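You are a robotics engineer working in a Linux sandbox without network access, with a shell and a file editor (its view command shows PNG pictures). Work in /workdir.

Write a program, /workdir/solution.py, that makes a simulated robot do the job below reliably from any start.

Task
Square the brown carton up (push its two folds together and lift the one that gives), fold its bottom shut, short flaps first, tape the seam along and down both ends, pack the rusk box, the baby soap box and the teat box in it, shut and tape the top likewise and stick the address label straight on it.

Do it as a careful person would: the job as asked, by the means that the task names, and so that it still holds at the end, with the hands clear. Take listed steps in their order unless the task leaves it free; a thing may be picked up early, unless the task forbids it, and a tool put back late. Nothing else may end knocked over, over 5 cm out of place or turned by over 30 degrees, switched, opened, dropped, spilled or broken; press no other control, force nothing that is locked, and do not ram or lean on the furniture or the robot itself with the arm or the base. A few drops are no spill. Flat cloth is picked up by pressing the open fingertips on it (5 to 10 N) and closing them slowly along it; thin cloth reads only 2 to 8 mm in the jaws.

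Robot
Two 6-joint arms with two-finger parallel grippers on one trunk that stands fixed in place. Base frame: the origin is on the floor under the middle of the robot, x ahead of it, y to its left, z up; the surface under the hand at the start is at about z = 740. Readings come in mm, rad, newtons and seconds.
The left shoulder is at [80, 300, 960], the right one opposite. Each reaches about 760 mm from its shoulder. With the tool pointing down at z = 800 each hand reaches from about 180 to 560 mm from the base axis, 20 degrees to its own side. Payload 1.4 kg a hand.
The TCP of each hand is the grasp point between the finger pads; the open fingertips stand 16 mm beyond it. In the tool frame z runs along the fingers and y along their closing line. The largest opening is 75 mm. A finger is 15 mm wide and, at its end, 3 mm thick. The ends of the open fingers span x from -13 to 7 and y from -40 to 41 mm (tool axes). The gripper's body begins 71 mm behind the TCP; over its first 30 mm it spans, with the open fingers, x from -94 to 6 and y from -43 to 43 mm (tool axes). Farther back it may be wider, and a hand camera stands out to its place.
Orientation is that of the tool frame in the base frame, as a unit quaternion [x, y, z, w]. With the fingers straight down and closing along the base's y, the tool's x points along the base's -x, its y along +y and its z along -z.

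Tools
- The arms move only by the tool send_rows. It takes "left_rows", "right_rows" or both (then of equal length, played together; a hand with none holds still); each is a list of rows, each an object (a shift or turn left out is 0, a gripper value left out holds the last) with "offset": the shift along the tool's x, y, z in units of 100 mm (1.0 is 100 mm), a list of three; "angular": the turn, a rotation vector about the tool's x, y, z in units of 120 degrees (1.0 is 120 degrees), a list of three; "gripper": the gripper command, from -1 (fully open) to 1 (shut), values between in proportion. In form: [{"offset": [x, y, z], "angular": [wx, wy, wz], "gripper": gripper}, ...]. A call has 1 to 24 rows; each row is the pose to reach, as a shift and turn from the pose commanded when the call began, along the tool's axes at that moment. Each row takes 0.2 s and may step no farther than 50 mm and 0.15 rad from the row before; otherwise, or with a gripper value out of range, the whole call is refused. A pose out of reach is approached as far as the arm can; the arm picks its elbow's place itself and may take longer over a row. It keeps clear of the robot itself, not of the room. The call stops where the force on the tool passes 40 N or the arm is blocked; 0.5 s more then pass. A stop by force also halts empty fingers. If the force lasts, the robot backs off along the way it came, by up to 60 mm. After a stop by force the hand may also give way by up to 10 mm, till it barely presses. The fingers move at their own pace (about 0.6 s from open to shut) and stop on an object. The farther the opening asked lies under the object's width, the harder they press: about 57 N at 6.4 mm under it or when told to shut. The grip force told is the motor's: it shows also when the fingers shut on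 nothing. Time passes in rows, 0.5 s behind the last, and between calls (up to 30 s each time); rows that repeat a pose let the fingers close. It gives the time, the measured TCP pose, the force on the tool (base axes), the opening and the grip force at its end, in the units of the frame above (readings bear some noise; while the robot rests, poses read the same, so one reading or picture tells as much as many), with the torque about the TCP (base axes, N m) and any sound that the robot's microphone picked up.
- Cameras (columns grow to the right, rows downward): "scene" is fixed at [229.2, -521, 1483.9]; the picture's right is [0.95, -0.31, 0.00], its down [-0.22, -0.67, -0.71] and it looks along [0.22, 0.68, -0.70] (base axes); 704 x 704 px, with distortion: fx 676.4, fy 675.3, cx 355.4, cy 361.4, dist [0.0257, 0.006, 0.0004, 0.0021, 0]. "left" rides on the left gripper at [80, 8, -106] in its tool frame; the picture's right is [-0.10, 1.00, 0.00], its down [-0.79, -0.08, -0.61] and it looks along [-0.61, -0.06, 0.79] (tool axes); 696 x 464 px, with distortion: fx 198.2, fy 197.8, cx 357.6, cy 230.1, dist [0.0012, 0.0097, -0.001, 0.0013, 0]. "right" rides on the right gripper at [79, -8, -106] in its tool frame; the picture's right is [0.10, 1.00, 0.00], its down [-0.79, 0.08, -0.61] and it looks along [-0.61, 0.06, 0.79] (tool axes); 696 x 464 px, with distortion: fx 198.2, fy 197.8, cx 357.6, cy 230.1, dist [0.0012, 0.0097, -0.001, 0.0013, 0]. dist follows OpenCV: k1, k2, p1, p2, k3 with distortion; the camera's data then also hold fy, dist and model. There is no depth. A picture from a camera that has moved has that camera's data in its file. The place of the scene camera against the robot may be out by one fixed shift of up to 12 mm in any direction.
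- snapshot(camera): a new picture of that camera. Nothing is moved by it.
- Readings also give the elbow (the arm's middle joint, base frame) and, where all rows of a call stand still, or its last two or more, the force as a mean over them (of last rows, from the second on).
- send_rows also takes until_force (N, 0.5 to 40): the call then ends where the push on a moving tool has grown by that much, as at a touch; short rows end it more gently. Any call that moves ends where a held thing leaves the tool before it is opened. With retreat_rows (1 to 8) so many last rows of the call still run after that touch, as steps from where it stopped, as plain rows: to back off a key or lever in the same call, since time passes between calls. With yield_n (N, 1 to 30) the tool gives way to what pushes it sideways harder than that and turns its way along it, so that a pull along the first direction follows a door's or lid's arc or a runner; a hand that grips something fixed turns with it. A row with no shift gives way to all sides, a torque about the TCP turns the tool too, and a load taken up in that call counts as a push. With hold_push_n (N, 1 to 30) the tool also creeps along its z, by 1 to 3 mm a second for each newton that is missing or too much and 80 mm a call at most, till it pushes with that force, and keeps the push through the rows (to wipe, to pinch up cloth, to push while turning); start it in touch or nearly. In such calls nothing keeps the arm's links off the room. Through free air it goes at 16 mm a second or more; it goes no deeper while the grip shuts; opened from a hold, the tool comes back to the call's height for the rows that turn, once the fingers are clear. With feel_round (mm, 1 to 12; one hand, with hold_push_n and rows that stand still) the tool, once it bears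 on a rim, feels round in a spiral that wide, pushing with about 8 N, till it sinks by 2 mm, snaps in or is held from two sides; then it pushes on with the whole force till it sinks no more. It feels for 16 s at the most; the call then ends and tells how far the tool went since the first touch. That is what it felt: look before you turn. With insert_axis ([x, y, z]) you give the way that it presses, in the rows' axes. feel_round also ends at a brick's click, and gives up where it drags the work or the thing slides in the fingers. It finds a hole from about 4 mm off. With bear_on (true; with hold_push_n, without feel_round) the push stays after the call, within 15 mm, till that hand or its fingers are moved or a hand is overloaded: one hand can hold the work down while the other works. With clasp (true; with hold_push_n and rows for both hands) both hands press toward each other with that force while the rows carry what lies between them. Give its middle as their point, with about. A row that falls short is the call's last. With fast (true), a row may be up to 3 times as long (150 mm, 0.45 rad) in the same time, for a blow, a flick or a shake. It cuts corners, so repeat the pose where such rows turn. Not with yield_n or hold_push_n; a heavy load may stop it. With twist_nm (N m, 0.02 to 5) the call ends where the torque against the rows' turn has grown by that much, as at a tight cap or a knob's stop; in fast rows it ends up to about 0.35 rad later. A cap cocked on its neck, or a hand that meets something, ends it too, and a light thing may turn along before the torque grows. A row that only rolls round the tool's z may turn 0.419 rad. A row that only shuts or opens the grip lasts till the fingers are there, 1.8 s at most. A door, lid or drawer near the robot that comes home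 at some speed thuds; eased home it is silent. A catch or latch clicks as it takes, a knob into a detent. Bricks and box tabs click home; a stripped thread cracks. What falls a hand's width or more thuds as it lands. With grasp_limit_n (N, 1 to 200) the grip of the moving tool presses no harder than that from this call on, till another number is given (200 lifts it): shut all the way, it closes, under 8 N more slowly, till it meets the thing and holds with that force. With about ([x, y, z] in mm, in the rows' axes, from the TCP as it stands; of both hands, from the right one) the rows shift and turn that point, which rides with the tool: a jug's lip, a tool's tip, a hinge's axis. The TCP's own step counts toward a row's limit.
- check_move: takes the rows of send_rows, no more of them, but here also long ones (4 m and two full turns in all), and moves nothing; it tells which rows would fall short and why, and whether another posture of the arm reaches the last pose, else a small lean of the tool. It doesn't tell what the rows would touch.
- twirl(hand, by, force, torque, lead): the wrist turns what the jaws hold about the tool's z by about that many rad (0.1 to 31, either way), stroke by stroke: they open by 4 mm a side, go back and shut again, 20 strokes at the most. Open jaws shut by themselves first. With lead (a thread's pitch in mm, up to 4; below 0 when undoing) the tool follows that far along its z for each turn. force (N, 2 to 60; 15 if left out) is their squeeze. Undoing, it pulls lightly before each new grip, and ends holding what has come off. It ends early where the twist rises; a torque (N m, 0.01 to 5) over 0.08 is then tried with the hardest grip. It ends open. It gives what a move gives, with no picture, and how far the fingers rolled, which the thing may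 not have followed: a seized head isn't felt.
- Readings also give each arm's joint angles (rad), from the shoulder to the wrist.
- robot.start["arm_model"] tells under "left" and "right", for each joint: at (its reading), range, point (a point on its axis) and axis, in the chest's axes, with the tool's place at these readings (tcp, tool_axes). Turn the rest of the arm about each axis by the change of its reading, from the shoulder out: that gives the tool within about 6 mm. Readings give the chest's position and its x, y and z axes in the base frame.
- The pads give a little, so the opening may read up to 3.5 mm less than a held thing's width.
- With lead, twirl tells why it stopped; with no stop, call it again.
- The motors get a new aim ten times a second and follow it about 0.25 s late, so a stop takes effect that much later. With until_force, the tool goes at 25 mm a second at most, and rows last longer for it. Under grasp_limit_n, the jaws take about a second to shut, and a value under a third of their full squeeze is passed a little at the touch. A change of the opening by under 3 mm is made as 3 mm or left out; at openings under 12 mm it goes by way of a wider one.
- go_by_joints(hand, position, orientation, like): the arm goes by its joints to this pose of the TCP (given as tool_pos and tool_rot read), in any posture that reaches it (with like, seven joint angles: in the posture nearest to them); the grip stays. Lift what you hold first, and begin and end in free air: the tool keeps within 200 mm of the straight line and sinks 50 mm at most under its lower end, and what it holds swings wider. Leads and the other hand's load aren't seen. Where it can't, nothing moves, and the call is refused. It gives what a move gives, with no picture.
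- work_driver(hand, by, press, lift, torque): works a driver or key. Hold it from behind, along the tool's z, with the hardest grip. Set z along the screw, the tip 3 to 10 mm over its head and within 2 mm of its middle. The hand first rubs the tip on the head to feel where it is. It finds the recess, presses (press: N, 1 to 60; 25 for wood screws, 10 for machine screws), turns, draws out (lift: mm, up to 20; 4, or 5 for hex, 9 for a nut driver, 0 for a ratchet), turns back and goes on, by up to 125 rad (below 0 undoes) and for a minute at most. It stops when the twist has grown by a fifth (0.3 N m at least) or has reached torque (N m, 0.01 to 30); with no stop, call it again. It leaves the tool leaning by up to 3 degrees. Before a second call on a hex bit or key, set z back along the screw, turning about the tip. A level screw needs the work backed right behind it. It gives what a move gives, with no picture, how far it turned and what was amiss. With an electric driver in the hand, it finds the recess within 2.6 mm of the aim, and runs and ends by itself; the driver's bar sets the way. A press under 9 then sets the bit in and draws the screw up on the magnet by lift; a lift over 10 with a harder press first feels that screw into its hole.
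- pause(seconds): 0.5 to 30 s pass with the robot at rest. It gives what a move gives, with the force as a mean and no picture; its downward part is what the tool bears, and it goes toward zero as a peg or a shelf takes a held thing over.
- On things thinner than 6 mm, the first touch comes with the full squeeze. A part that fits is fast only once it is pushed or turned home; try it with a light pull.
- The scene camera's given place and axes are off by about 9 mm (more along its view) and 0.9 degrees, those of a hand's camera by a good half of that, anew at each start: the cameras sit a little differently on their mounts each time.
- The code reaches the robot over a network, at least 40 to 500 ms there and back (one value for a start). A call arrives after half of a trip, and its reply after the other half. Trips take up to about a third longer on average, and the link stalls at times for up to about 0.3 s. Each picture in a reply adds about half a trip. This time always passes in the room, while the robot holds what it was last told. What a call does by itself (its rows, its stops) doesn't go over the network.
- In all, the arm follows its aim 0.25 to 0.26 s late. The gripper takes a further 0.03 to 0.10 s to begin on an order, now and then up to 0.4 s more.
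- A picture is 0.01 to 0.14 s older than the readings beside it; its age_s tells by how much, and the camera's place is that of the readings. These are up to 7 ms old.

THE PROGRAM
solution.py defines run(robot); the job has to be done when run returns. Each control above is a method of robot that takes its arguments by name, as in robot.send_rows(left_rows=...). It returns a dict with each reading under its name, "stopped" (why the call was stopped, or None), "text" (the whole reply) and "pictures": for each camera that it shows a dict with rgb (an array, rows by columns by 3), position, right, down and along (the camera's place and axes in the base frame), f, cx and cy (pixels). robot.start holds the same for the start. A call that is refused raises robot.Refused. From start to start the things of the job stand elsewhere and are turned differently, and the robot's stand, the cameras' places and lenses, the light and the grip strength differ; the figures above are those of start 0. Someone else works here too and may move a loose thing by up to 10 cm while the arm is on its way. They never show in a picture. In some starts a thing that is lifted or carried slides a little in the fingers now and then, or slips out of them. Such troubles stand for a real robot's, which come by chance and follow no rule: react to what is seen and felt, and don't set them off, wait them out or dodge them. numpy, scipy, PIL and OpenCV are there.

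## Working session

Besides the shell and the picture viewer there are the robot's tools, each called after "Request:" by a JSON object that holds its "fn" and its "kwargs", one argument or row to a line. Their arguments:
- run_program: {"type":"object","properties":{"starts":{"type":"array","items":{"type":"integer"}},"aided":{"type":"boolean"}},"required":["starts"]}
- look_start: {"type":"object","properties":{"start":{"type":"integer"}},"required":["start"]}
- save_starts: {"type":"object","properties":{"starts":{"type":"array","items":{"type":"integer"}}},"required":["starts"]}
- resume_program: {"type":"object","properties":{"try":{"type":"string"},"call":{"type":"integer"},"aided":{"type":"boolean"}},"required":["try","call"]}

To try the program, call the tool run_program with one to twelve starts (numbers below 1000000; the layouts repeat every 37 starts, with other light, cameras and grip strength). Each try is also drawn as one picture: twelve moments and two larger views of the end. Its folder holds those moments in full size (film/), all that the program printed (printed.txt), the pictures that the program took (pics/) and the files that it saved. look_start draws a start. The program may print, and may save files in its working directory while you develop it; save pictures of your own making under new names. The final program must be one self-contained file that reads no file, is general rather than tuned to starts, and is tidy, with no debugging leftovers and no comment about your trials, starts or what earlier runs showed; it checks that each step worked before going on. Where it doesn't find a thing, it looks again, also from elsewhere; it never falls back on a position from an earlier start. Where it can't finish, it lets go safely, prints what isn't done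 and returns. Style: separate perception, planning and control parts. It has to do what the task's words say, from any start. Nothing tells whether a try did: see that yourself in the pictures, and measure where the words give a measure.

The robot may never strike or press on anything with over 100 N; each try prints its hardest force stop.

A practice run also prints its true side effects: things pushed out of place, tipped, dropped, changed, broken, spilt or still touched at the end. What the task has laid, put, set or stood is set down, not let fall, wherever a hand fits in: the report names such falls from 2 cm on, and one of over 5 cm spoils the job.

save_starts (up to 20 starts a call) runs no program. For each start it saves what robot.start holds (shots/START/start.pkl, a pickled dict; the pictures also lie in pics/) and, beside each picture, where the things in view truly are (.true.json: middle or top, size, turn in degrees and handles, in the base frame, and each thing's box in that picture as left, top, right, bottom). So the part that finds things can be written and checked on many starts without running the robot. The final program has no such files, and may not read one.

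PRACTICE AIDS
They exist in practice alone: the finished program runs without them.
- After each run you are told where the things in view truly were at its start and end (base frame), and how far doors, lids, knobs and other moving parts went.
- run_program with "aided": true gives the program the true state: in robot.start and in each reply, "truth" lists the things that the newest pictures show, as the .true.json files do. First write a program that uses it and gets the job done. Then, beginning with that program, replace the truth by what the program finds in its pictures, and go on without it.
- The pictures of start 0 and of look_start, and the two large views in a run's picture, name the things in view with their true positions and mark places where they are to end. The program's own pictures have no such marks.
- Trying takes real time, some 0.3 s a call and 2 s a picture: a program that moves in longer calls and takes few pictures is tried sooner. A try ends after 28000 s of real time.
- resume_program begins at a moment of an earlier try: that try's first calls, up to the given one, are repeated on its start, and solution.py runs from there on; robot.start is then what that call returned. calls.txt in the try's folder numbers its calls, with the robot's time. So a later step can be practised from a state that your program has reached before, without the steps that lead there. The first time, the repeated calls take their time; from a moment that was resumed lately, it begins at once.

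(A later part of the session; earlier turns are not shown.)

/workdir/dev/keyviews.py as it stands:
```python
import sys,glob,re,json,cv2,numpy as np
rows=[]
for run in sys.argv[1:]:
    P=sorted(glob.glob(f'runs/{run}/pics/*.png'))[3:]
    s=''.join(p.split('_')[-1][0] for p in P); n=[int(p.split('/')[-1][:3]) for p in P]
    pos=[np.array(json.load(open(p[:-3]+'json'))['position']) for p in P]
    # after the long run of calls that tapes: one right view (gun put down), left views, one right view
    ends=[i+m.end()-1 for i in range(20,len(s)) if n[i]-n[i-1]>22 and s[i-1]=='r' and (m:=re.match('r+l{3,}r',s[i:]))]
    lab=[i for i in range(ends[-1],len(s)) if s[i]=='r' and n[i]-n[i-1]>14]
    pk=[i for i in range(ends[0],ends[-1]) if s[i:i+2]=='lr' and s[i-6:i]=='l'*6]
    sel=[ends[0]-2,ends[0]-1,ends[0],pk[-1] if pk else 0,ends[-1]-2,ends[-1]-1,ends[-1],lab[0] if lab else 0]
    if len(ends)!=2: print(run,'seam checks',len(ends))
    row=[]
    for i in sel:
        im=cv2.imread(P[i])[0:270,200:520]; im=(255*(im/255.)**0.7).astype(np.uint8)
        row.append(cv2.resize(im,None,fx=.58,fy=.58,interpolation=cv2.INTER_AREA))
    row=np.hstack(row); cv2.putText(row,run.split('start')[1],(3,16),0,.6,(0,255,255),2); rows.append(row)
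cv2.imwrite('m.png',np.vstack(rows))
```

Request:
{"fn": "run_program", "kwargs": {
  "starts": [130164,354076,928504,37570,874050,939370,121885,270565,672770,155824]
}}

```text
start 130164: the program ran to its end; ended at 1130 s after 489 calls; force stops 0; side effects: none; picture: runs/156_start130164/film.png
truly, at the start (base frame, mm): brown carton middle [386.0, 5.0, 742.0], turned -90.0 degrees; rusk box middle [287.0, 225.0, 760.0], turned -79.0 degrees; brown carton inside top [341.0, 5.0, 818.0], turned -90.0 degrees; baby soap box middle [391.0, 220.0, 756.0], turned -90.0 degrees; teat box middle [354.0, 395.0, 760.0], turned 25.0 degrees; address label middle [520.0, 240.0, 815.0], turned -90.0 degrees; brown carton front bottom flap middle [297.0, 5.0, 742.0], turned to 0.0 degrees (shut 90.0, open 0.0); brown carton left bottom flap middle [301.0, 40.0, 748.0], turned to 0.0 degrees (shut 90.0, open 0.0); brown carton back bottom flap middle [297.0, -145.0, 751.0], turned to 0.0 degrees (shut 90.0, open 0.0); brown carton left wall middle [386.0, 40.0, 748.0], turned to 2.0 degrees (shut 90.0, open 0.0); brown carton back wall middle [386.0, -145.0, 751.0], turned to 178.0 degrees (shut 90.0, open 0.0); brown carton right bottom flap middle [301.0, -180.0, 744.0], turned to -0.0 degrees (shut 90.0, open 0.0); brown carton right wall middle [386.0, -180.0, 744.0], turned to 2.0 degrees (shut 90.0, open 0.0); brown carton left top flap middle [471.0, 40.0, 748.0], turned to 0.0 degrees (shut 90.0, open 0.0); brown carton front top flap middle [475.0, 5.0, 742.0], turned to 0.0 degrees (shut 90.0, open 0.0); label feeder middle [546.0, 240.0, 777.0], turned -90.0 degrees
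truly, at the end (base frame, mm): brown carton middle [418.0, -126.0, 792.0], turned 132.0 degrees; address label middle [452.0, -95.0, 845.0], turned -138.0 degrees; blue tape gun middle [403.0, -435.0, 769.0], turned -1.0 degrees; brown carton front top flap middle [446.0, -101.0, 843.0], turned to 90.3 degrees (shut 90.0, open 0.0); label feeder middle [546.0, 240.0, 777.0], turned -90.0 degrees; brown carton left top flap middle [523.0, -129.0, 839.0], turned to 89.9 degrees (shut 90.0, open 0.0); brown carton left wall middle [549.0, -157.0, 792.0], turned to 89.2 degrees (shut 90.0, open 0.0); brown carton front bottom flap middle [446.0, -101.0, 742.0], turned to 90.0 degrees (shut 90.0, open 0.0); brown carton back top flap middle [502.0, -48.0, 843.0], turned to 90.3 degrees (shut 90.0, open 0.0); brown carton right wall middle [399.0, 9.0, 792.0], turned to 89.2 degrees (shut 90.0, open 0.0); brown carton right top flap middle [425.0, -19.0, 839.0], turned to 90.0 degrees (shut 90.0, open 0.0); brown carton back wall middle [530.0, -22.0, 792.0], turned to 90.8 degrees (shut 90.0, open 0.0)
truly, parts that move: brown carton front bottom flap turns from 90 (shut) to 0 (open) degrees: 0 at the start, -0.2 to 90.3 on the way, 90 at the end; brown carton left bottom flap turns from 90 (shut) to 0 (open) degrees: 0 at the start, -9.1 to 156.9 on the way, 89.7 at the end; brown carton back bottom flap turns from 90 (shut) to 0 (open) degrees: 0 at the start, -1.5 to 90.3 on the way, 90 at the end; brown carton left wall turns from 90 (shut) to 0 (open) degrees: 2 at the start, 2 to 135 on the way, 89.2 at the end; brown carton back wall turns from 90 (shut) to 0 (open) degrees: 178 at the start, 45 to 178 on the way, 90.8 at the end; brown carton right bottom flap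 turns from 90 (shut) to 0 (open) degrees: -0 at the start, -0.1 to 90 on the way, 89.7 at the end; brown carton right wall turns from 90 (shut) to 0 (open) degrees: 2 at the start, 2 to 135 on the way, 89.2 at the end; brown carton left top flap turns from 90 (shut) to 0 (open) degrees: 0 at the start, -0.3 to 90 on the way, 89.9 at the end
The carton is packed, taped and labelled.

start 354076: the program ran to its end; ended at 1145 s after 509 calls; force stops 0; side effects: none; picture: runs/156_start354076/film.png
truly, at the start (base frame, mm): brown carton middle [486.0, -45.0, 742.0], turned -90.0 degrees; rusk box middle [382.0, 170.0, 760.0], turned -89.0 degrees; brown carton inside top [441.0, -45.0, 818.0], turned -90.0 degrees; baby soap box middle [492.0, 173.0, 756.0], turned -91.0 degrees; teat box middle [471.0, 360.0, 760.0], turned -108.0 degrees; address label middle [620.0, 190.0, 815.0], turned -90.0 degrees; brown carton front bottom flap middle [397.0, -45.0, 742.0], turned to 0.0 degrees (shut 90.0, open 0.0); brown carton left bottom flap middle [401.0, -10.0, 748.0], turned to 0.0 degrees (shut 90.0, open 0.0); brown carton back bottom flap middle [397.0, -195.0, 751.0], turned to 0.0 degrees (shut 90.0, open 0.0); brown carton right bottom flap middle [401.0, -230.0, 744.0], turned to -0.0 degrees (shut 90.0, open 0.0); brown carton left wall middle [486.0, -10.0, 748.0], turned to 2.0 degrees (shut 90.0, open 0.0); brown carton back wall middle [486.0, -195.0, 751.0], turned to 178.0 degrees (shut 90.0, open 0.0); brown carton right wall middle [486.0, -230.0, 744.0], turned to 2.0 degrees (shut 90.0, open 0.0); brown carton left top flap middle [571.0, -10.0, 748.0], turned to 0.0 degrees (shut 90.0, open 0.0); brown carton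 front top flap middle [575.0, -45.0, 742.0], turned to 0.0 degrees (shut 90.0, open 0.0); label feeder middle [646.0, 190.0, 777.0], turned -90.0 degrees
truly, at the end (base frame, mm): brown carton middle [411.0, -123.0, 792.0], turned 132.0 degrees; address label middle [444.0, -88.0, 846.0], turned -138.0 degrees; blue tape gun middle [499.0, -461.0, 769.0], turned 11.0 degrees; brown carton front top flap middle [439.0, -98.0, 843.0], turned to 90.2 degrees (shut 90.0, open 0.0); brown carton left top flap middle [514.0, -126.0, 839.0], turned to 89.9 degrees (shut 90.0, open 0.0); brown carton left wall middle [541.0, -153.0, 792.0], turned to 87.8 degrees (shut 90.0, open 0.0); brown carton front bottom flap middle [439.0, -98.0, 742.0], turned to 90.0 degrees (shut 90.0, open 0.0); brown carton back top flap middle [493.0, -42.0, 843.0], turned to 90.2 degrees (shut 90.0, open 0.0); brown carton right wall middle [392.0, 14.0, 792.0], turned to 87.8 degrees (shut 90.0, open 0.0); brown carton right top flap middle [418.0, -14.0, 839.0], turned to 89.9 degrees (shut 90.0, open 0.0); label feeder middle [646.0, 190.0, 777.0], turned -90.0 degrees; brown carton back wall middle [522.0, -17.0, 792.0], turned to 92.2 degrees (shut 90.0, open 0.0)
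truly, parts that move: brown carton front bottom flap turns from 90 (shut) to 0 (open) degrees: 0 at the start, -0.9 to 90.3 on the way, 90 at the end; brown carton left bottom flap turns from 90 (shut) to 0 (open) degrees: 0 at the start, -9.3 to 161.5 on the way, 89.7 at the end; brown carton back bottom flap turns from 90 (shut) to 0 (open) degrees: 0 at the start, -1.4 to 90.3 on the way, 90 at the end; brown carton right bottom flap turns from 90 (shut) to 0 (open) degrees: -0 at the start, -0 to 94.5 on the way, 89.7 at the end; brown carton left wall turns from 90 (shut) to 0 (open) degrees: 2 at the start, 2 to 135 on the way, 87.8 at the end; brown carton back wall turns from 90 (shut) to 0 (open) degrees: 178 at the start, 45 to 178 on the way, 92.2 at the end; brown carton right wall turns from 90 (shut) to 0 (open) degrees: 2 at the start, 2 to 135 on the way, 87.8 at the end; brown carton left top flap turns from 90 (shut) to 0 (open) degrees: 0 at the start, -1.3 to 92.8 on the way, 89.9 at the end
Trying to fetch the tape gun: stopped in row 4 (right hand): the held thing left the tool; the commanded pose is now the measured one
The carton is packed, taped and labelled.

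start 928504: the program ran to its end; ended at 988 s after 489 calls; force stops 0; side effects: none; picture: runs/156_start928504/film.png
truly, at the start (base frame, mm): brown carton middle [486.0, -45.0, 742.0], turned -90.0 degrees; rusk box middle [392.0, 169.0, 760.0], turned -90.0 degrees; brown carton inside top [441.0, -45.0, 818.0], turned -90.0 degrees; baby soap box middle [491.0, 170.0, 756.0], turned -90.0 degrees; teat box middle [449.0, 298.0, 760.0], turned -108.0 degrees; address label middle [620.0, 190.0, 815.0], turned -90.0 degrees; brown carton front bottom flap middle [397.0, -45.0, 742.0], turned to 0.0 degrees (shut 90.0, open 0.0); brown carton left bottom flap middle [401.0, -10.0, 748.0], turned to 0.0 degrees (shut 90.0, open 0.0); brown carton back bottom flap middle [397.0, -195.0, 751.0], turned to 0.0 degrees (shut 90.0, open 0.0); brown carton right bottom flap middle [401.0, -230.0, 744.0], turned to -0.0 degrees (shut 90.0, open 0.0); brown carton left wall middle [486.0, -10.0, 748.0], turned to 2.0 degrees (shut 90.0, open 0.0); brown carton back wall middle [486.0, -195.0, 751.0], turned to 178.0 degrees (shut 90.0, open 0.0); brown carton right wall middle [486.0, -230.0, 744.0], turned to 2.0 degrees (shut 90.0, open 0.0); label feeder middle [646.0, 190.0, 777.0], turned -90.0 degrees; brown carton left top flap middle [571.0, -10.0, 748.0], turned to 0.0 degrees (shut 90.0, open 0.0); brown carton front top flap middle [575.0, -45.0, 742.0], turned to 0.0 degrees (shut 90.0, open 0.0)
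truly, at the end (base frame, mm): brown carton middle [415.0, -131.0, 792.0], turned 131.0 degrees; address label middle [449.0, -95.0, 845.0], turned -139.0 degrees; blue tape gun middle [524.0, -501.0, 769.0], turned 3.0 degrees; brown carton front top flap middle [444.0, -106.0, 843.0], turned to 90.3 degrees (shut 90.0, open 0.0); brown carton left top flap middle [520.0, -136.0, 839.0], turned to 89.9 degrees (shut 90.0, open 0.0); brown carton left wall middle [545.0, -164.0, 792.0], turned to 88.7 degrees (shut 90.0, open 0.0); brown carton front bottom flap middle [444.0, -106.0, 742.0], turned to 90.0 degrees (shut 90.0, open 0.0); brown carton back top flap middle [501.0, -53.0, 843.0], turned to 90.2 degrees (shut 90.0, open 0.0); brown carton right wall middle [400.0, 6.0, 792.0], turned to 88.7 degrees (shut 90.0, open 0.0); brown carton right top flap middle [425.0, -23.0, 839.0], turned to 90.0 degrees (shut 90.0, open 0.0); cooktop dial middle [70.0, 609.0, 887.0], turned to 210.0 degrees (shut 210.0, open 0.0); label feeder middle [646.0, 190.0, 777.0], turned -90.0 degrees; brown carton back wall middle [530.0, -28.0, 792.0], turned to 91.3 degrees (shut 90.0, open 0.0)
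truly, parts that move: brown carton front bottom flap turns from 90 (shut) to 0 (open) degrees: 0 at the start, -1 to 90.3 on the way, 90 at the end; brown carton left bottom flap turns from 90 (shut) to 0 (open) degrees: 0 at the start, -9.5 to 160.7 on the way, 89.7 at the end; brown carton back bottom flap turns from 90 (shut) to 0 (open) degrees: 0 at the start, -1.4 to 90.3 on the way, 90 at the end; brown carton right bottom flap turns from 90 (shut) to 0 (open) degrees: -0 at the start, -1.5 to 90.2 on the way, 89.7 at the end; brown carton left wall turns from 90 (shut) to 0 (open) degrees: 2 at the start, 2 to 135 on the way, 88.7 at the end; brown carton back wall turns from 90 (shut) to 0 (open) degrees: 178 at the start, 45 to 178 on the way, 91.3 at the end; brown carton right wall turns from 90 (shut) to 0 (open) degrees: 2 at the start, 2 to 135 on the way, 88.7 at the end; brown carton left top flap turns from 90 (shut) to 0 (open) degrees: 0 at the start, -2.1 to 93.1 on the way, 89.9 at the end
The carton is packed, taped and labelled.

start 37570: the program ran to its end; ended at 1125 s after 609 calls; force stops 0; side effects: none; picture: runs/156_start37570/film.png
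truly, at the start (base frame, mm): brown carton middle [312.0, -163.0, 742.0], turned -135.0 degrees; rusk box middle [395.0, 68.0, 760.0], turned -137.0 degrees; brown carton inside top [280.0, -132.0, 818.0], turned -135.0 degrees; baby soap box middle [467.0, -15.0, 756.0], turned -135.0 degrees; teat box middle [565.0, 126.0, 760.0], turned 120.0 degrees; address label middle [573.0, -92.0, 815.0], turned -135.0 degrees; brown carton left wall middle [337.0, -139.0, 748.0], turned to 2.0 degrees (shut 90.0, open 0.0); brown carton left top flap middle [397.0, -199.0, 748.0], turned to 0.0 degrees (shut 90.0, open 0.0); brown carton front top flap middle [375.0, -226.0, 742.0], turned to 0.0 degrees (shut 90.0, open 0.0); brown carton left bottom flap middle [277.0, -79.0, 748.0], turned to 0.0 degrees (shut 90.0, open 0.0); brown carton front bottom flap middle [249.0, -101.0, 742.0], turned to 0.0 degrees (shut 90.0, open 0.0); brown carton back wall middle [206.0, -269.0, 751.0], turned to 178.0 degrees (shut 90.0, open 0.0); brown carton back top flap middle [269.0, -332.0, 751.0], turned to 0.0 degrees (shut 90.0, open 0.0); brown carton back bottom flap middle [143.0, -207.0, 751.0], turned to 0.0 degrees (shut 90.0, open 0.0); label feeder middle [591.0, -110.0, 777.0], turned -135.0 degrees; carton leaflet middle [532.0, -455.0, 873.0], turned -136.0 degrees
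truly, at the end (base frame, mm): brown carton middle [335.0, -262.0, 792.0], turned 132.0 degrees; address label middle [373.0, -233.0, 846.0], turned -139.0 degrees; brown carton left top flap middle [441.0, -266.0, 839.0], turned to 89.9 degrees (shut 90.0, open 0.0); brown carton front top flap middle [364.0, -237.0, 843.0], turned to 90.3 degrees (shut 90.0, open 0.0); brown carton left wall middle [467.0, -294.0, 792.0], turned to 89.2 degrees (shut 90.0, open 0.0); carton leaflet middle [532.0, -455.0, 873.0], turned -136.0 degrees; brown carton back top flap middle [420.0, -184.0, 843.0], turned to 90.2 degrees (shut 90.0, open 0.0); brown carton right top flap middle [344.0, -155.0, 839.0], turned to 89.9 degrees (shut 90.0, open 0.0); brown carton back wall middle [449.0, -158.0, 792.0], turned to 90.8 degrees (shut 90.0, open 0.0); brown carton right wall middle [318.0, -127.0, 792.0], turned to 89.2 degrees (shut 90.0, open 0.0); label feeder middle [591.0, -110.0, 777.0], turned -135.0 degrees; blue tape gun middle [37.0, -524.0, 769.0], turned -27.0 degrees
truly, parts that move: brown carton left wall turns from 90 (shut) to 0 (open) degrees: 2 at the start, 2 to 135 on the way, 89.2 at the end; brown carton left top flap turns from 90 (shut) to 0 (open) degrees: 0 at the start, -1.5 to 91.4 on the way, 89.9 at the end; brown carton front top flap turns from 90 (shut) to 0 (open) degrees: 0 at the start, 0 to 90.3 on the way, 90.3 at the end; brown carton left bottom flap turns from 90 (shut) to 0 (open) degrees: 0 at the start, -8.8 to 161.2 on the way, 89.7 at the end; brown carton front bottom flap turns from 90 (shut) to 0 (open) degrees: 0 at the start, -0.3 to 90.3 on the way, 90 at the end; brown carton back wall turns from 90 (shut) to 0 (open)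 degrees: 178 at the start, 45 to 178 on the way, 90.8 at the end; brown carton back top flap turns from 90 (shut) to 0 (open) degrees: 0 at the start, -0.6 to 90.3 on the way, 90.2 at the end; brown carton back bottom flap turns from 90 (shut) to 0 (open) degrees: 0 at the start, -1.5 to 90.3 on the way, 90 at the end
Trying to make room: the rusk box has been moved to where the fingers have no room
Trying to tape the bottom: stopped in row 7 (right hand): the held thing left the tool; the commanded pose is now the measured one
The carton is packed, taped and labelled.

start 874050: the program ran to its end; ended at 1010 s after 526 calls; force stops 0; side effects: none; picture: runs/156_start874050/film.png
truly, at the start (base frame, mm): brown carton middle [436.0, -45.0, 742.0], turned -90.0 degrees; rusk box middle [336.0, 177.0, 760.0], turned -81.0 degrees; brown carton inside top [391.0, -45.0, 818.0], turned -90.0 degrees; baby soap box middle [437.0, 176.0, 756.0], turned -89.0 degrees; teat box middle [393.0, 327.0, 760.0], turned 46.0 degrees; address label middle [570.0, 190.0, 815.0], turned -90.0 degrees; brown carton front bottom flap middle [347.0, -45.0, 742.0], turned to 0.0 degrees (shut 90.0, open 0.0); brown carton left bottom flap middle [351.0, -10.0, 748.0], turned to 0.0 degrees (shut 90.0, open 0.0); brown carton back bottom flap middle [347.0, -195.0, 751.0], turned to 0.0 degrees (shut 90.0, open 0.0); brown carton left wall middle [436.0, -10.0, 748.0], turned to 2.0 degrees (shut 90.0, open 0.0); brown carton right bottom flap middle [351.0, -230.0, 744.0], turned to -0.0 degrees (shut 90.0, open 0.0); label feeder middle [596.0, 190.0, 777.0], turned -90.0 degrees; brown carton back wall middle [436.0, -195.0, 751.0], turned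 to 178.0 degrees (shut 90.0, open 0.0); brown carton right wall middle [436.0, -230.0, 744.0], turned to 2.0 degrees (shut 90.0, open 0.0); brown carton left top flap middle [521.0, -10.0, 748.0], turned to 0.0 degrees (shut 90.0, open 0.0); brown carton front top flap middle [525.0, -45.0, 742.0], turned to 0.0 degrees (shut 90.0, open 0.0)
truly, at the end (base frame, mm): brown carton middle [417.0, -131.0, 792.0], turned 132.0 degrees; address label middle [455.0, -102.0, 846.0], turned -138.0 degrees; blue tape gun middle [500.0, -466.0, 769.0], turned 1.0 degrees; brown carton front top flap middle [445.0, -105.0, 843.0], turned to 90.3 degrees (shut 90.0, open 0.0); brown carton left top flap middle [522.0, -134.0, 839.0], turned to 89.9 degrees (shut 90.0, open 0.0); brown carton left wall middle [548.0, -162.0, 792.0], turned to 89.2 degrees (shut 90.0, open 0.0); label feeder middle [596.0, 190.0, 777.0], turned -90.0 degrees; brown carton back top flap middle [502.0, -52.0, 843.0], turned to 90.2 degrees (shut 90.0, open 0.0); brown carton right top flap middle [424.0, -24.0, 839.0], turned to 90.0 degrees (shut 90.0, open 0.0); brown carton right wall middle [399.0, 4.0, 792.0], turned to 89.2 degrees (shut 90.0, open 0.0); brown carton back wall middle [530.0, -27.0, 792.0], turned to 90.8 degrees (shut 90.0, open 0.0)
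truly, parts that move: brown carton front bottom flap turns from 90 (shut) to 0 (open) degrees: 0 at the start, -2.5 to 90.3 on the way, 90 at the end; brown carton left bottom flap turns from 90 (shut) to 0 (open) degrees: 0 at the start, -9.5 to 160.8 on the way, 89.7 at the end; brown carton back bottom flap turns from 90 (shut) to 0 (open) degrees: 0 at the start, -1.4 to 90.3 on the way, 90 at the end; brown carton left wall turns from 90 (shut) to 0 (open) degrees: 2 at the start, 2 to 135 on the way, 89.2 at the end; brown carton right bottom flap turns from 90 (shut) to 0 (open) degrees: -0 at the start, -0 to 90.5 on the way, 89.7 at the end; brown carton back wall turns from 90 (shut) to 0 (open) degrees: 178 at the start, 45 to 178 on the way, 90.8 at the end; brown carton right wall turns from 90 (shut) to 0 (open) degrees: 2 at the start, 2 to 135 on the way, 89.2 at the end; brown carton left top flap turns from 90 (shut) to 0 (open) degrees: 0 at the start, -0.7 to 92.5 on the way, 89.9 at the end
Trying to tape the top: the tape gun has slid in the jaws
The carton is packed, taped and labelled.

start 939370: the program ran to its end; ended at 320 s after 150 calls; force stops 0; side effects: none; picture: runs/156_start939370/film.png
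truly, at the start (base frame, mm): brown carton middle [386.0, -45.0, 742.0], turned -90.0 degrees; rusk box middle [296.0, 170.0, 760.0], turned -90.0 degrees; brown carton inside top [341.0, -45.0, 818.0], turned -90.0 degrees; baby soap box middle [391.0, 170.0, 756.0], turned -90.0 degrees; teat box middle [365.0, 344.0, 760.0], turned -52.0 degrees; address label middle [520.0, 190.0, 815.0], turned -90.0 degrees; brown carton left bottom flap middle [301.0, -10.0, 748.0], turned to 0.0 degrees (shut 90.0, open 0.0); brown carton front bottom flap middle [297.0, -45.0, 742.0], turned to 0.0 degrees (shut 90.0, open 0.0); brown carton left wall middle [386.0, -10.0, 748.0], turned to 2.0 degrees (shut 90.0, open 0.0); brown carton back bottom flap middle [297.0, -195.0, 751.0], turned to 0.0 degrees (shut 90.0, open 0.0); brown carton left top flap middle [471.0, -10.0, 748.0], turned to 0.0 degrees (shut 90.0, open 0.0); brown carton back wall middle [386.0, -195.0, 751.0], turned to 178.0 degrees (shut 90.0, open 0.0); brown carton front top flap middle [475.0, -45.0, 742.0], turned to 0.0 degrees (shut 90.0, open 0.0); brown carton right bottom flap middle [301.0, -230.0, 744.0], turned to -0.0 degrees (shut 90.0, open 0.0); label feeder middle [546.0, 190.0, 777.0], turned -90.0 degrees; brown carton right wall middle [386.0, -230.0, 744.0], turned to 2.0 degrees (shut 90.0, open 0.0)
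truly, at the end (base frame, mm): brown carton middle [267.0, 184.0, 926.0], turned -9.0 degrees; baby soap box middle [427.0, 153.0, 756.0], turned -91.0 degrees; address label middle [520.0, 190.0, 815.0], turned -90.0 degrees; brown carton front bottom flap middle [281.0, 272.0, 926.0], turned to 0.3 degrees (shut 90.0, open 0.0); brown carton right bottom flap middle [416.0, 247.0, 855.0], turned to -0.2 degrees (shut 90.0, open 0.0); brown carton left bottom flap middle [195.0, 281.0, 853.0], turned to -0.0 degrees (shut 90.0, open 0.0); blue tape gun middle [396.0, -442.0, 769.0], turned -96.0 degrees; brown carton back bottom flap middle [332.0, 264.0, 783.0], turned to 1.3 degrees (shut 90.0, open 0.0); brown carton right wall middle [403.0, 163.0, 854.0], turned to 69.6 degrees (shut 90.0, open 0.0); brown carton back wall middle [319.0, 176.0, 782.0], turned to 110.4 degrees (shut 90.0, open 0.0); brown carton front top flap middle [254.0, 96.0, 925.0], turned to 1.3 degrees (shut 90.0, open 0.0); brown carton right top flap middle [391.0, 79.0, 855.0], turned to -0.0 degrees (shut 90.0, open 0.0); brown carton back top flap middle [305.0, 88.0, 783.0], turned to 1.1 degrees (shut 90.0, open 0.0); label feeder middle [546.0, 190.0, 777.0], turned -90.0 degrees; carton leaflet middle [740.0, -163.0, 873.0], turned -90.0 degrees
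truly, parts that move: brown carton left bottom flap turns from 90 (shut) to 0 (open) degrees: 0 at the start, 0 to 0 on the way, -0 at the end; brown carton front bottom flap turns from 90 (shut) to 0 (open) degrees: 0 at the start, 0 to 0.3 on the way, 0.3 at the end; brown carton left wall turns from 90 (shut) to 0 (open) degrees: 2 at the start, 2 to 135 on the way, 69.6 at the end; brown carton back bottom flap turns from 90 (shut) to 0 (open) degrees: 0 at the start, -5.1 to 1.3 on the way, 1.3 at the end; brown carton left top flap turns from 90 (shut) to 0 (open) degrees: 0 at the start, 0 to 0.7 on the way, 0.7 at the end; brown carton back wall turns from 90 (shut) to 0 (open) degrees: 178 at the start, 45 to 178 on the way, 110.4 at the end; brown carton front top flap turns from 90 (shut) to 0 (open) degrees: 0 at the start, 0 to 1.3 on the way, 1.3 at the end; brown carton right bottom flap turns from 90 (shut) to 0 (open) degrees: -0 at the start, -0.2 to -0 on the way, -0.2 at the end
Trying to fold the bottom: stopped in row 14 (left hand): the held thing left the tool; the commanded pose is now the measured one
Trying to fold the bottom: the carton is not to be seen
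Trying to fold the bottom: the carton is not to be seen
Trying to fold the bottom: the carton is not to be seen
Not done: fold the bottom, tape the bottom, turn the carton over, pack the rusk box, pack the baby soap box, pack the teat box, fold the top, tape the top, take the label, stick the label on, put the tape gun back

start 121885: the program ran to its end; ended at 1061 s after 536 calls; force stops 0; side effects: none; picture: runs/156_start121885/film.png
truly, at the start (base frame, mm): brown carton middle [486.0, 5.0, 742.0], turned -90.0 degrees; rusk box middle [385.0, 225.0, 760.0], turned -92.0 degrees; brown carton inside top [441.0, 5.0, 818.0], turned -90.0 degrees; baby soap box middle [491.0, 220.0, 756.0], turned -90.0 degrees; teat box middle [460.0, 378.0, 760.0], turned 172.0 degrees; address label middle [620.0, 240.0, 815.0], turned -90.0 degrees; brown carton front bottom flap middle [397.0, 5.0, 742.0], turned to 0.0 degrees (shut 90.0, open 0.0); brown carton left bottom flap middle [401.0, 40.0, 748.0], turned to 0.0 degrees (shut 90.0, open 0.0); brown carton back bottom flap middle [397.0, -145.0, 751.0], turned to 0.0 degrees (shut 90.0, open 0.0); brown carton right bottom flap middle [401.0, -180.0, 744.0], turned to -0.0 degrees (shut 90.0, open 0.0); brown carton left wall middle [486.0, 40.0, 748.0], turned to 2.0 degrees (shut 90.0, open 0.0); brown carton back wall middle [486.0, -145.0, 751.0], turned to 178.0 degrees (shut 90.0, open 0.0); brown carton right wall middle [486.0, -180.0, 744.0], turned to 2.0 degrees (shut 90.0, open 0.0); label feeder middle [646.0, 240.0, 777.0], turned -90.0 degrees; brown carton left top flap middle [571.0, 40.0, 748.0], turned to 0.0 degrees (shut 90.0, open 0.0); brown carton front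 top flap middle [575.0, 5.0, 742.0], turned to 0.0 degrees (shut 90.0, open 0.0)
truly, at the end (base frame, mm): brown carton middle [411.0, -128.0, 792.0], turned 132.0 degrees; address label middle [447.0, -94.0, 845.0], turned -138.0 degrees; blue tape gun middle [531.0, -410.0, 769.0], turned 7.0 degrees; brown carton front top flap middle [440.0, -102.0, 843.0], turned to 90.3 degrees (shut 90.0, open 0.0); brown carton left top flap middle [518.0, -132.0, 839.0], turned to 90.0 degrees (shut 90.0, open 0.0); brown carton left wall middle [544.0, -161.0, 792.0], turned to 90.3 degrees (shut 90.0, open 0.0); brown carton back top flap middle [498.0, -52.0, 843.0], turned to 90.2 degrees (shut 90.0, open 0.0); brown carton right top flap middle [420.0, -22.0, 839.0], turned to 90.0 degrees (shut 90.0, open 0.0); brown carton right wall middle [395.0, 7.0, 792.0], turned to 90.3 degrees (shut 90.0, open 0.0); label feeder middle [646.0, 240.0, 777.0], turned -90.0 degrees; brown carton back wall middle [527.0, -26.0, 792.0], turned to 89.7 degrees (shut 90.0, open 0.0)
truly, parts that move: brown carton front bottom flap turns from 90 (shut) to 0 (open) degrees: 0 at the start, 0 to 90.3 on the way, 90 at the end; brown carton left bottom flap turns from 90 (shut) to 0 (open) degrees: 0 at the start, -8.8 to 158.7 on the way, 89.7 at the end; brown carton back bottom flap turns from 90 (shut) to 0 (open) degrees: 0 at the start, -1.4 to 90.3 on the way, 90 at the end; brown carton right bottom flap turns from 90 (shut) to 0 (open) degrees: -0 at the start, -1.5 to 90 on the way, 89.7 at the end; brown carton left wall turns from 90 (shut) to 0 (open) degrees: 2 at the start, 2 to 135 on the way, 90.3 at the end; brown carton back wall turns from 90 (shut) to 0 (open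) degrees: 178 at the start, 45 to 178 on the way, 89.7 at the end; brown carton right wall turns from 90 (shut) to 0 (open) degrees: 2 at the start, 2 to 135 on the way, 90.3 at the end; brown carton left top flap turns from 90 (shut) to 0 (open) degrees: 0 at the start, -2 to 92.4 on the way, 90 at the end
Trying to fold the bottom: the jaws did not get the near long flap
The carton is packed, taped and labelled.

start 270565: the program ran to its end; ended at 939 s after 495 calls; force stops 0; side effects: none; picture: runs/156_start270565/film.png
truly, at the start (base frame, mm): rusk box middle [374.0, 173.0, 760.0], turned -95.0 degrees; brown carton inside top [441.0, -45.0, 818.0], turned -90.0 degrees; baby soap box middle [491.0, 170.0, 756.0], turned -90.0 degrees; teat box middle [464.0, 339.0, 760.0], turned -71.0 degrees; address label middle [620.0, 190.0, 815.0], turned -90.0 degrees; brown carton front bottom flap middle [397.0, -45.0, 742.0], turned to 0.0 degrees (shut 90.0, open 0.0); brown carton left bottom flap middle [401.0, -10.0, 748.0], turned to 0.0 degrees (shut 90.0, open 0.0); brown carton back bottom flap middle [397.0, -195.0, 751.0], turned to 0.0 degrees (shut 90.0, open 0.0); brown carton right bottom flap middle [401.0, -230.0, 744.0], turned to -0.0 degrees (shut 90.0, open 0.0); brown carton left wall middle [486.0, -10.0, 748.0], turned to 2.0 degrees (shut 90.0, open 0.0); brown carton back wall middle [486.0, -195.0, 751.0], turned to 178.0 degrees (shut 90.0, open 0.0); brown carton right wall middle [486.0, -230.0, 744.0], turned to 2.0 degrees (shut 90.0, open 0.0); brown carton left top flap middle [571.0, -10.0, 748.0], turned to 0.0 degrees (shut 90.0, open 0.0); brown carton front top flap middle [575.0, -45.0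, 742.0], turned to 0.0 degrees (shut 90.0, open 0.0); brown carton back top flap middle [575.0, -195.0, 751.0], turned to 0.0 degrees (shut 90.0, open 0.0); brown carton right top flap middle [571.0, -230.0, 744.0], turned to -0.0 degrees (shut 90.0, open 0.0)
truly, at the end (base frame, mm): brown carton middle [417.0, -129.0, 792.0], turned 133.0 degrees; address label middle [452.0, -96.0, 845.0], turned -137.0 degrees; blue tape gun middle [517.0, -480.0, 769.0], turned 13.0 degrees; brown carton front top flap middle [445.0, -103.0, 843.0], turned to 90.3 degrees (shut 90.0, open 0.0); brown carton left top flap middle [523.0, -131.0, 839.0], turned to 89.9 degrees (shut 90.0, open 0.0); brown carton left wall middle [549.0, -159.0, 792.0], turned to 89.7 degrees (shut 90.0, open 0.0); brown carton front bottom flap middle [445.0, -103.0, 742.0], turned to 90.0 degrees (shut 90.0, open 0.0); brown carton back top flap middle [502.0, -51.0, 843.0], turned to 90.2 degrees (shut 90.0, open 0.0); brown carton right top flap middle [424.0, -23.0, 839.0], turned to 90.0 degrees (shut 90.0, open 0.0); brown carton right wall middle [398.0, 5.0, 792.0], turned to 89.7 degrees (shut 90.0, open 0.0); label feeder middle [646.0, 190.0, 777.0], turned -90.0 degrees; brown carton back wall middle [530.0, -25.0, 792.0], turned to 90.3 degrees (shut 90.0, open 0.0)
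truly, parts that move: brown carton front bottom flap turns from 90 (shut) to 0 (open) degrees: 0 at the start, -2.1 to 90.3 on the way, 90 at the end; brown carton left bottom flap turns from 90 (shut) to 0 (open) degrees: 0 at the start, -9.7 to 158.5 on the way, 89.7 at the end; brown carton back bottom flap turns from 90 (shut) to 0 (open) degrees: 0 at the start, -1.4 to 90.3 on the way, 90 at the end; brown carton right bottom flap turns from 90 (shut) to 0 (open) degrees: -0 at the start, -0.5 to 90 on the way, 89.7 at the end; brown carton left wall turns from 90 (shut) to 0 (open) degrees: 2 at the start, 2 to 135 on the way, 89.7 at the end; brown carton back wall turns from 90 (shut) to 0 (open) degrees: 178 at the start, 45 to 178 on the way, 90.3 at the end; brown carton right wall turns from 90 (shut) to 0 (open) degrees: 2 at the start, 2 to 135 on the way, 89.7 at the end; brown carton left top flap turns from 90 (shut) to 0 (open) degrees: 0 at the start, -0.5 to 91.6 on the way, 89.9 at the end
The carton is packed, taped and labelled.

start 672770: the program ran to its end; ended at 1072 s after 514 calls; force stops 0; side effects: none; picture: runs/156_start672770/film.png
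truly, at the start (base frame, mm): brown carton middle [436.0, -45.0, 742.0], turned -90.0 degrees; rusk box middle [336.0, 177.0, 760.0], turned -81.0 degrees; brown carton inside top [391.0, -45.0, 818.0], turned -90.0 degrees; baby soap box middle [437.0, 176.0, 756.0], turned -89.0 degrees; teat box middle [394.0, 326.0, 760.0], turned 46.0 degrees; address label middle [570.0, 190.0, 815.0], turned -90.0 degrees; brown carton front bottom flap middle [347.0, -45.0, 742.0], turned to 0.0 degrees (shut 90.0, open 0.0); brown carton left bottom flap middle [351.0, -10.0, 748.0], turned to 0.0 degrees (shut 90.0, open 0.0); brown carton back bottom flap middle [347.0, -195.0, 751.0], turned to 0.0 degrees (shut 90.0, open 0.0); brown carton left wall middle [436.0, -10.0, 748.0], turned to 2.0 degrees (shut 90.0, open 0.0); brown carton right bottom flap middle [351.0, -230.0, 744.0], turned to -0.0 degrees (shut 90.0, open 0.0); brown carton back wall middle [436.0, -195.0, 751.0], turned to 178.0 degrees (shut 90.0, open 0.0); brown carton right wall middle [436.0, -230.0, 744.0], turned to 2.0 degrees (shut 90.0, open 0.0); brown carton front top flap middle [525.0, -45.0, 742.0], turned to 0.0 degrees (shut 90.0, open 0.0); brown carton left top flap middle [521.0, -10.0, 748.0], turned to 0.0 degrees (shut 90.0, open 0.0); brown carton back top flap middle [525.0, -195.0, 751.0], turned to 0.0 degrees (shut 90.0, open 0.0)
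truly, at the end (base frame, mm): brown carton middle [416.0, -127.0, 792.0], turned 131.0 degrees; address label middle [451.0, -91.0, 845.0], turned -138.0 degrees; blue tape gun middle [501.0, -463.0, 769.0], turned 1.0 degrees; brown carton front top flap middle [444.0, -102.0, 843.0], turned to 90.3 degrees (shut 90.0, open 0.0); brown carton left top flap middle [520.0, -131.0, 839.0], turned to 90.0 degrees (shut 90.0, open 0.0); brown carton left wall middle [546.0, -159.0, 792.0], turned to 88.5 degrees (shut 90.0, open 0.0); brown carton front bottom flap middle [444.0, -102.0, 742.0], turned to 90.0 degrees (shut 90.0, open 0.0); label feeder middle [596.0, 190.0, 777.0], turned -90.0 degrees; brown carton back top flap middle [500.0, -48.0, 843.0], turned to 90.2 degrees (shut 90.0, open 0.0); brown carton right wall middle [398.0, 9.0, 792.0], turned to 88.5 degrees (shut 90.0, open 0.0); brown carton right top flap middle [424.0, -19.0, 839.0], turned to 90.0 degrees (shut 90.0, open 0.0); brown carton back wall middle [529.0, -23.0, 792.0], turned to 91.5 degrees (shut 90.0, open 0.0); cooktop dial middle [20.0, 609.0, 887.0], turned to 210.0 degrees (shut 210.0, open 0.0)
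truly, parts that move: brown carton front bottom flap turns from 90 (shut) to 0 (open) degrees: 0 at the start, -1.8 to 90.3 on the way, 90 at the end; brown carton left bottom flap turns from 90 (shut) to 0 (open) degrees: 0 at the start, -9.5 to 161.1 on the way, 89.7 at the end; brown carton back bottom flap turns from 90 (shut) to 0 (open) degrees: 0 at the start, -1.4 to 90.3 on the way, 90 at the end; brown carton left wall turns from 90 (shut) to 0 (open) degrees: 2 at the start, 2 to 135 on the way, 88.5 at the end; brown carton right bottom flap turns from 90 (shut) to 0 (open) degrees: -0 at the start, -0 to 96.3 on the way, 89.7 at the end; brown carton back wall turns from 90 (shut) to 0 (open) degrees: 178 at the start, 45 to 178 on the way, 91.5 at the end; brown carton right wall turns from 90 (shut) to 0 (open) degrees: 2 at the start, 2 to 135 on the way, 88.5 at the end; brown carton front top flap turns from 90 (shut) to 0 (open) degrees: 0 at the start, -1.9 to 90.3 on the way, 90.3 at the end
Trying to pack the rusk box: the rusk box has been moved to where the fingers have no room
The carton is packed, taped and labelled.

start 155824: the program ran to its end; ended at 1054 s after 497 calls; force stops 0; side effects: none; picture: runs/156_start155824/film.png
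truly, at the start (base frame, mm): brown carton middle [434.0, -53.0, 742.0], turned -90.0 degrees; rusk box middle [329.0, 179.0, 760.0], turned -83.0 degrees; brown carton inside top [390.0, -53.0, 818.0], turned -90.0 degrees; baby soap box middle [441.0, 170.0, 756.0], turned -90.0 degrees; teat box middle [441.0, 357.0, 760.0], turned -100.0 degrees; address label middle [570.0, 190.0, 815.0], turned -90.0 degrees; brown carton left bottom flap middle [349.0, -18.0, 748.0], turned to 0.0 degrees (shut 90.0, open 0.0); brown carton front bottom flap middle [345.0, -53.0, 742.0], turned to 0.0 degrees (shut 90.0, open 0.0); brown carton left wall middle [434.0, -18.0, 748.0], turned to 2.0 degrees (shut 90.0, open 0.0); brown carton back bottom flap middle [345.0, -203.0, 751.0], turned to 0.0 degrees (shut 90.0, open 0.0); brown carton right bottom flap middle [348.0, -238.0, 744.0], turned to -0.0 degrees (shut 90.0, open 0.0); brown carton back wall middle [433.0, -203.0, 751.0], turned to 178.0 degrees (shut 90.0, open 0.0); brown carton left top flap middle [519.0, -18.0, 748.0], turned to 0.0 degrees (shut 90.0, open 0.0); brown carton front top flap middle [523.0, -53.0, 742.0], turned to 0.0 degrees (shut 90.0, open 0.0); brown carton right wall middle [433.0, -238.0, 744.0], turned to 2.0 degrees (shut 90.0, open 0.0); label feeder middle [596.0, 190.0, 777.0], turned -90.0 degrees
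truly, at the end (base frame, mm): brown carton middle [414.0, -126.0, 792.0], turned 132.0 degrees; address label middle [447.0, -94.0, 845.0], turned -138.0 degrees; blue tape gun middle [475.0, -465.0, 769.0], turned 6.0 degrees; brown carton front top flap middle [443.0, -101.0, 843.0], turned to 90.3 degrees (shut 90.0, open 0.0); brown carton left top flap middle [520.0, -129.0, 839.0], turned to 89.9 degrees (shut 90.0, open 0.0); brown carton left wall middle [546.0, -157.0, 792.0], turned to 88.9 degrees (shut 90.0, open 0.0); brown carton front bottom flap middle [443.0, -101.0, 742.0], turned to 90.0 degrees (shut 90.0, open 0.0); label feeder middle [596.0, 190.0, 777.0], turned -90.0 degrees; brown carton back top flap middle [499.0, -47.0, 843.0], turned to 90.2 degrees (shut 90.0, open 0.0); brown carton right wall middle [396.0, 9.0, 792.0], turned to 88.9 degrees (shut 90.0, open 0.0); brown carton right top flap middle [422.0, -19.0, 839.0], turned to 90.0 degrees (shut 90.0, open 0.0); brown carton back wall middle [527.0, -22.0, 792.0], turned to 91.1 degrees (shut 90.0, open 0.0)
truly, parts that move: brown carton left bottom flap turns from 90 (shut) to 0 (open) degrees: 0 at the start, -9.2 to 160.2 on the way, 89.7 at the end; brown carton front bottom flap turns from 90 (shut) to 0 (open) degrees: 0 at the start, -0.9 to 90.3 on the way, 90 at the end; brown carton left wall turns from 90 (shut) to 0 (open) degrees: 2 at the start, 2 to 135 on the way, 88.9 at the end; brown carton back bottom flap turns from 90 (shut) to 0 (open) degrees: 0 at the start, -2 to 90.3 on the way, 90 at the end; brown carton right bottom flap turns from 90 (shut) to 0 (open) degrees: -0 at the start, -0 to 90.9 on the way, 89.7 at the end; brown carton back wall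 turns from 90 (shut) to 0 (open) degrees: 178 at the start, 45 to 178 on the way, 91.1 at the end; brown carton left top flap turns from 90 (shut) to 0 (open) degrees: 0 at the start, 0 to 91.9 on the way, 89.9 at the end; brown carton front top flap turns from 90 (shut) to 0 (open) degrees: 0 at the start, -1.8 to 90.3 on the way, 90.3 at the end
The carton is packed, taped and labelled.
```

View /workdir/runs/156_start939370/film.png

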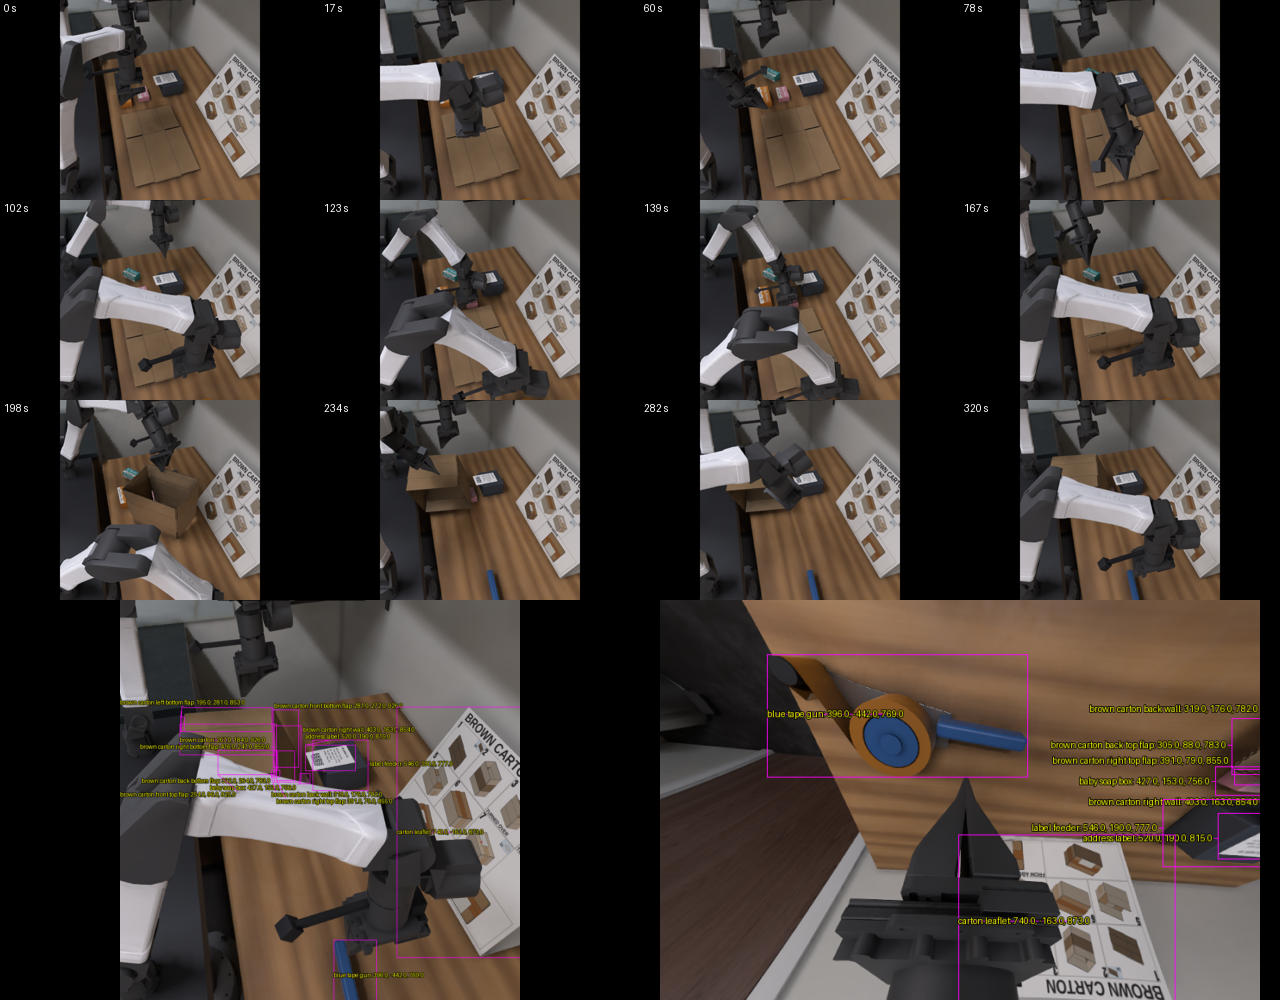

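```bash
cd /workdir && sed -n 40,125p runs/156_start939370/calls.txt | awk '{printf "%s:%s@%s ", $1, substr($4,1,4), $2}'; echo; ls runs/156_start939370/pics | grep png | tr '\n' ' '; echo; grep -n "def square_up" -A 68 solution.py | cut -d- -f2- | cut -c1-160; python3 dev/keyviews.py 156_start130164 156_start354076 156_start928504 156_start37570 156_start874050 156_start121885 156_start270565 156_start672770 156_start155824; cp m.png m156.png
```

```text
40:snap@102.2 41:send@107.8 42:send@109.4 43:snap@109.5 44:send@116.3 45:send@117.7 46:snap@117.8 47:send@119.8 48:send@120.6 49:send@123.4 50:send@124.4 51:send@126.6 52:send@129.2 53:send@130.2 54:send@134.5 55:send@135.5 56:send@136.5 57:send@138.9 58:send@141.1 59:send@142.9 60:send@146.0 61:send@147.6 62:send@151.0 63:send@153.4 64:send@156.6 65:send@161.2 66:send@162.8 67:send@164.4 68:send@166.8 69:snap@166.9 70:send@173.2 71:send@174.8 72:snap@174.9 73:send@176.5 74:send@177.9 75:snap@178.0 76:send@181.5 77:send@182.5 78:send@187.9 79:send@189.3 80:send@190.5 81:send@191.9 82:send@193.4 83:snap@193.4 84:send@195.0 85:send@197.0 86:snap@197.1 87:send@198.4 88:send@199.8 89:send@203.4 90:send@204.3 91:send@205.1 92:send@205.9 93:send@206.7 94:send@207.5 95:send@208.3 96:send@210.2 97:send@212.0 98:snap@212.1 99:send@215.8 100:send@219.5 101:send@220.7 102:send@221.9 103:go_b@222.7 104:send@223.5 105:go_b@224.3 106:send@225.1 107:send@227.8 108:snap@227.9 109:send@233.9 110:snap@233.9 111:send@240.5 112:send@242.9 113:snap@242.9 114:send@247.2 115:snap@247.4 116:send@250.0 117:snap@250.1 118:send@252.3 119:send@253.6 120:send@256.2 121:send@257.0 122:send@259.7 123:snap@259.8 124:send@265.8 125:snap@265.9 
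000_left.png 000_right.png 000_scene.png 005_left.png 007_left.png 010_left.png 014_right.png 018_right.png 020_right.png 024_right.png 028_right.png 032_right.png 035_right.png 039_right.png 043_left.png 047_left.png 049_left.png 052_left.png 056_left.png 060_right.png 089_left.png 092_left.png 096_left.png 105_right.png 108_right.png 122_right.png 133_right.png 136_right.png 139_right.png 142_right.png 144_right.png 150_right.png 153_right.png 156_right.png 158_right.png 161_right.png 167_right.png 170_right.png 173_right.png 175_right.png 178_right.png 
1876:    def square_up(self):
        """Opens the flat carton and bends it on beyond square, since it springs back."""
        arms, carton = self.arms, self.room.carton
        if carton.skew < 80:
            self.find_ajar()
            self.push_back()
        ajar = 88 - carton.skew
        arms.travel(LEFT, eased(LEFT, fold_stop(footing(carton), 10, 50, 0)), jaws=0)
        self.approach(RIGHT, "carton", lambda: fold_lift(footing(carton), ajar, 14 + self.feeder_overlap(), 80), 0)
        F = self.bar_left_fold(footing(carton))
        if ajar < 12:
            F, ajar = self.open_folds(F), 45
        else:
            arms.settle(RIGHT, fold_lift(F, ajar, 12))
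        carton.pose, carton.skew = lying_pose(F, 50), 40.0
        self.raise_fold(F, np.linspace(ajar, 70, 5))
        sunk = self.raise_fold(F, (78, 86))[2]
        if sunk > 9:
            raise Trouble("the fold slipped from the fingers")
        arms.line(LEFT, [fold_stop(F, 3, 8), fold_stop(F, 30, 70), eased(LEFT, fold_stop(F, 170, 170))], step=20)
        if self.raise_fold(F, (93, 100, 108))[2] > sunk + 7:
            raise Trouble("the carton slid from under the fingers")
        self.raise_fold(F, (112, 124, 138))
        self.raise_fold(F, (124, 112, 100, 90), 0.3)
        arms.line(RIGHT, fold_lift(F, 90, 25, 50), step=12)
        carton.pose, carton.skew = lying_pose(F, 82), 8.0
        arms.park(RIGHT)
        self.eyes.find("carton", LEFT, LYING)
        if abs(carton.skew) > 22:
            raise Trouble("the carton does not stay square")

    def stand_on_top(self):
        """Lifts the lying carton by a bottom flap and stands it on its open top."""
        arms, carton = self.arms, self.room.carton
        if self.is_retry:
            self.eyes.tell_apart([(carton.pose, carton.skew), (self.layout.standing, carton.skew)])
            if carton.pose[2, 2] > 0.5:
                return
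        self.reach_for(LEFT, "carton", lambda: roof_hook(carton.squared_about("far long"), 0), 45, 50, LYING)
        start, end = carton.squared_about("far long"), self.layout.standing
        arms.line(LEFT, [roof_hook(start, deg) for deg in (TIPPED / 2, TIPPED)], jaws=16, step=10)
        self.shut_on(LEFT, "flap", CARD, 2.3)
        arms.line(LEFT, [roof_pinch(C) for C in way_onto_top(start, end)], step=12, turn=0.08)
        carton.pose = end @ inv(start) @ carton.pose
        arms.grip(LEFT, 40)
        arms.line(LEFT, backed(roof_pinch(end), 45), step=12)

    def hold_far_short_flap(self, goal, drag):
        """Pinches the far short flap, and drags the carton to the goal by it if need be."""
        arms, carton = self.arms, self.room.carton
        self.reach_for(RIGHT, "carton", lambda: far_short_pinch(carton.squared_about("far short"), carton.flaps["far short"]), 45, 50, OPEN)
        self.shut_on(RIGHT, "flap", CARD, 2.3)
        if drag:
            way = [between(carton.pose, goal, f) for f in np.linspace(0, 1, 6)]
            arms.line(RIGHT, [far_short_pinch(C, carton.flaps["far short"]) for C in way], step=12, turn=0.07)
            carton.pose = goal
            self.eyes.find("carton", LEFT, OPEN)

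    def carry(self, goal):
        """Takes the carton by the near short flap as well, pulls it square and sets it down, keeping hold."""
        carton = self.room.carton
        self.pinch(LEFT, near_short_pinch(carton.squared_about("near short"), carton.flaps["near short"]))
        way = [raised(between(carton.pose, goal, f), 8) for f in np.linspace(0, 1, 6)] + [goal]
        self.arms.lines({LEFT: [*map(near_short_pinch, way, np.linspace(carton.flaps["near short"], -10, len(way)))],
                         RIGHT: [*map(far_short_pinch, way, np.linspace(carton.flaps["far short"], 10, len(way)))]}, step=12, turn=0.07)
        carton.pose, carton.skew, carton.flaps["far short"] = goal, 0.0, 10

    def pinch(self, hand, T, opening=50):
        """Takes a flap between the jaws."""
```

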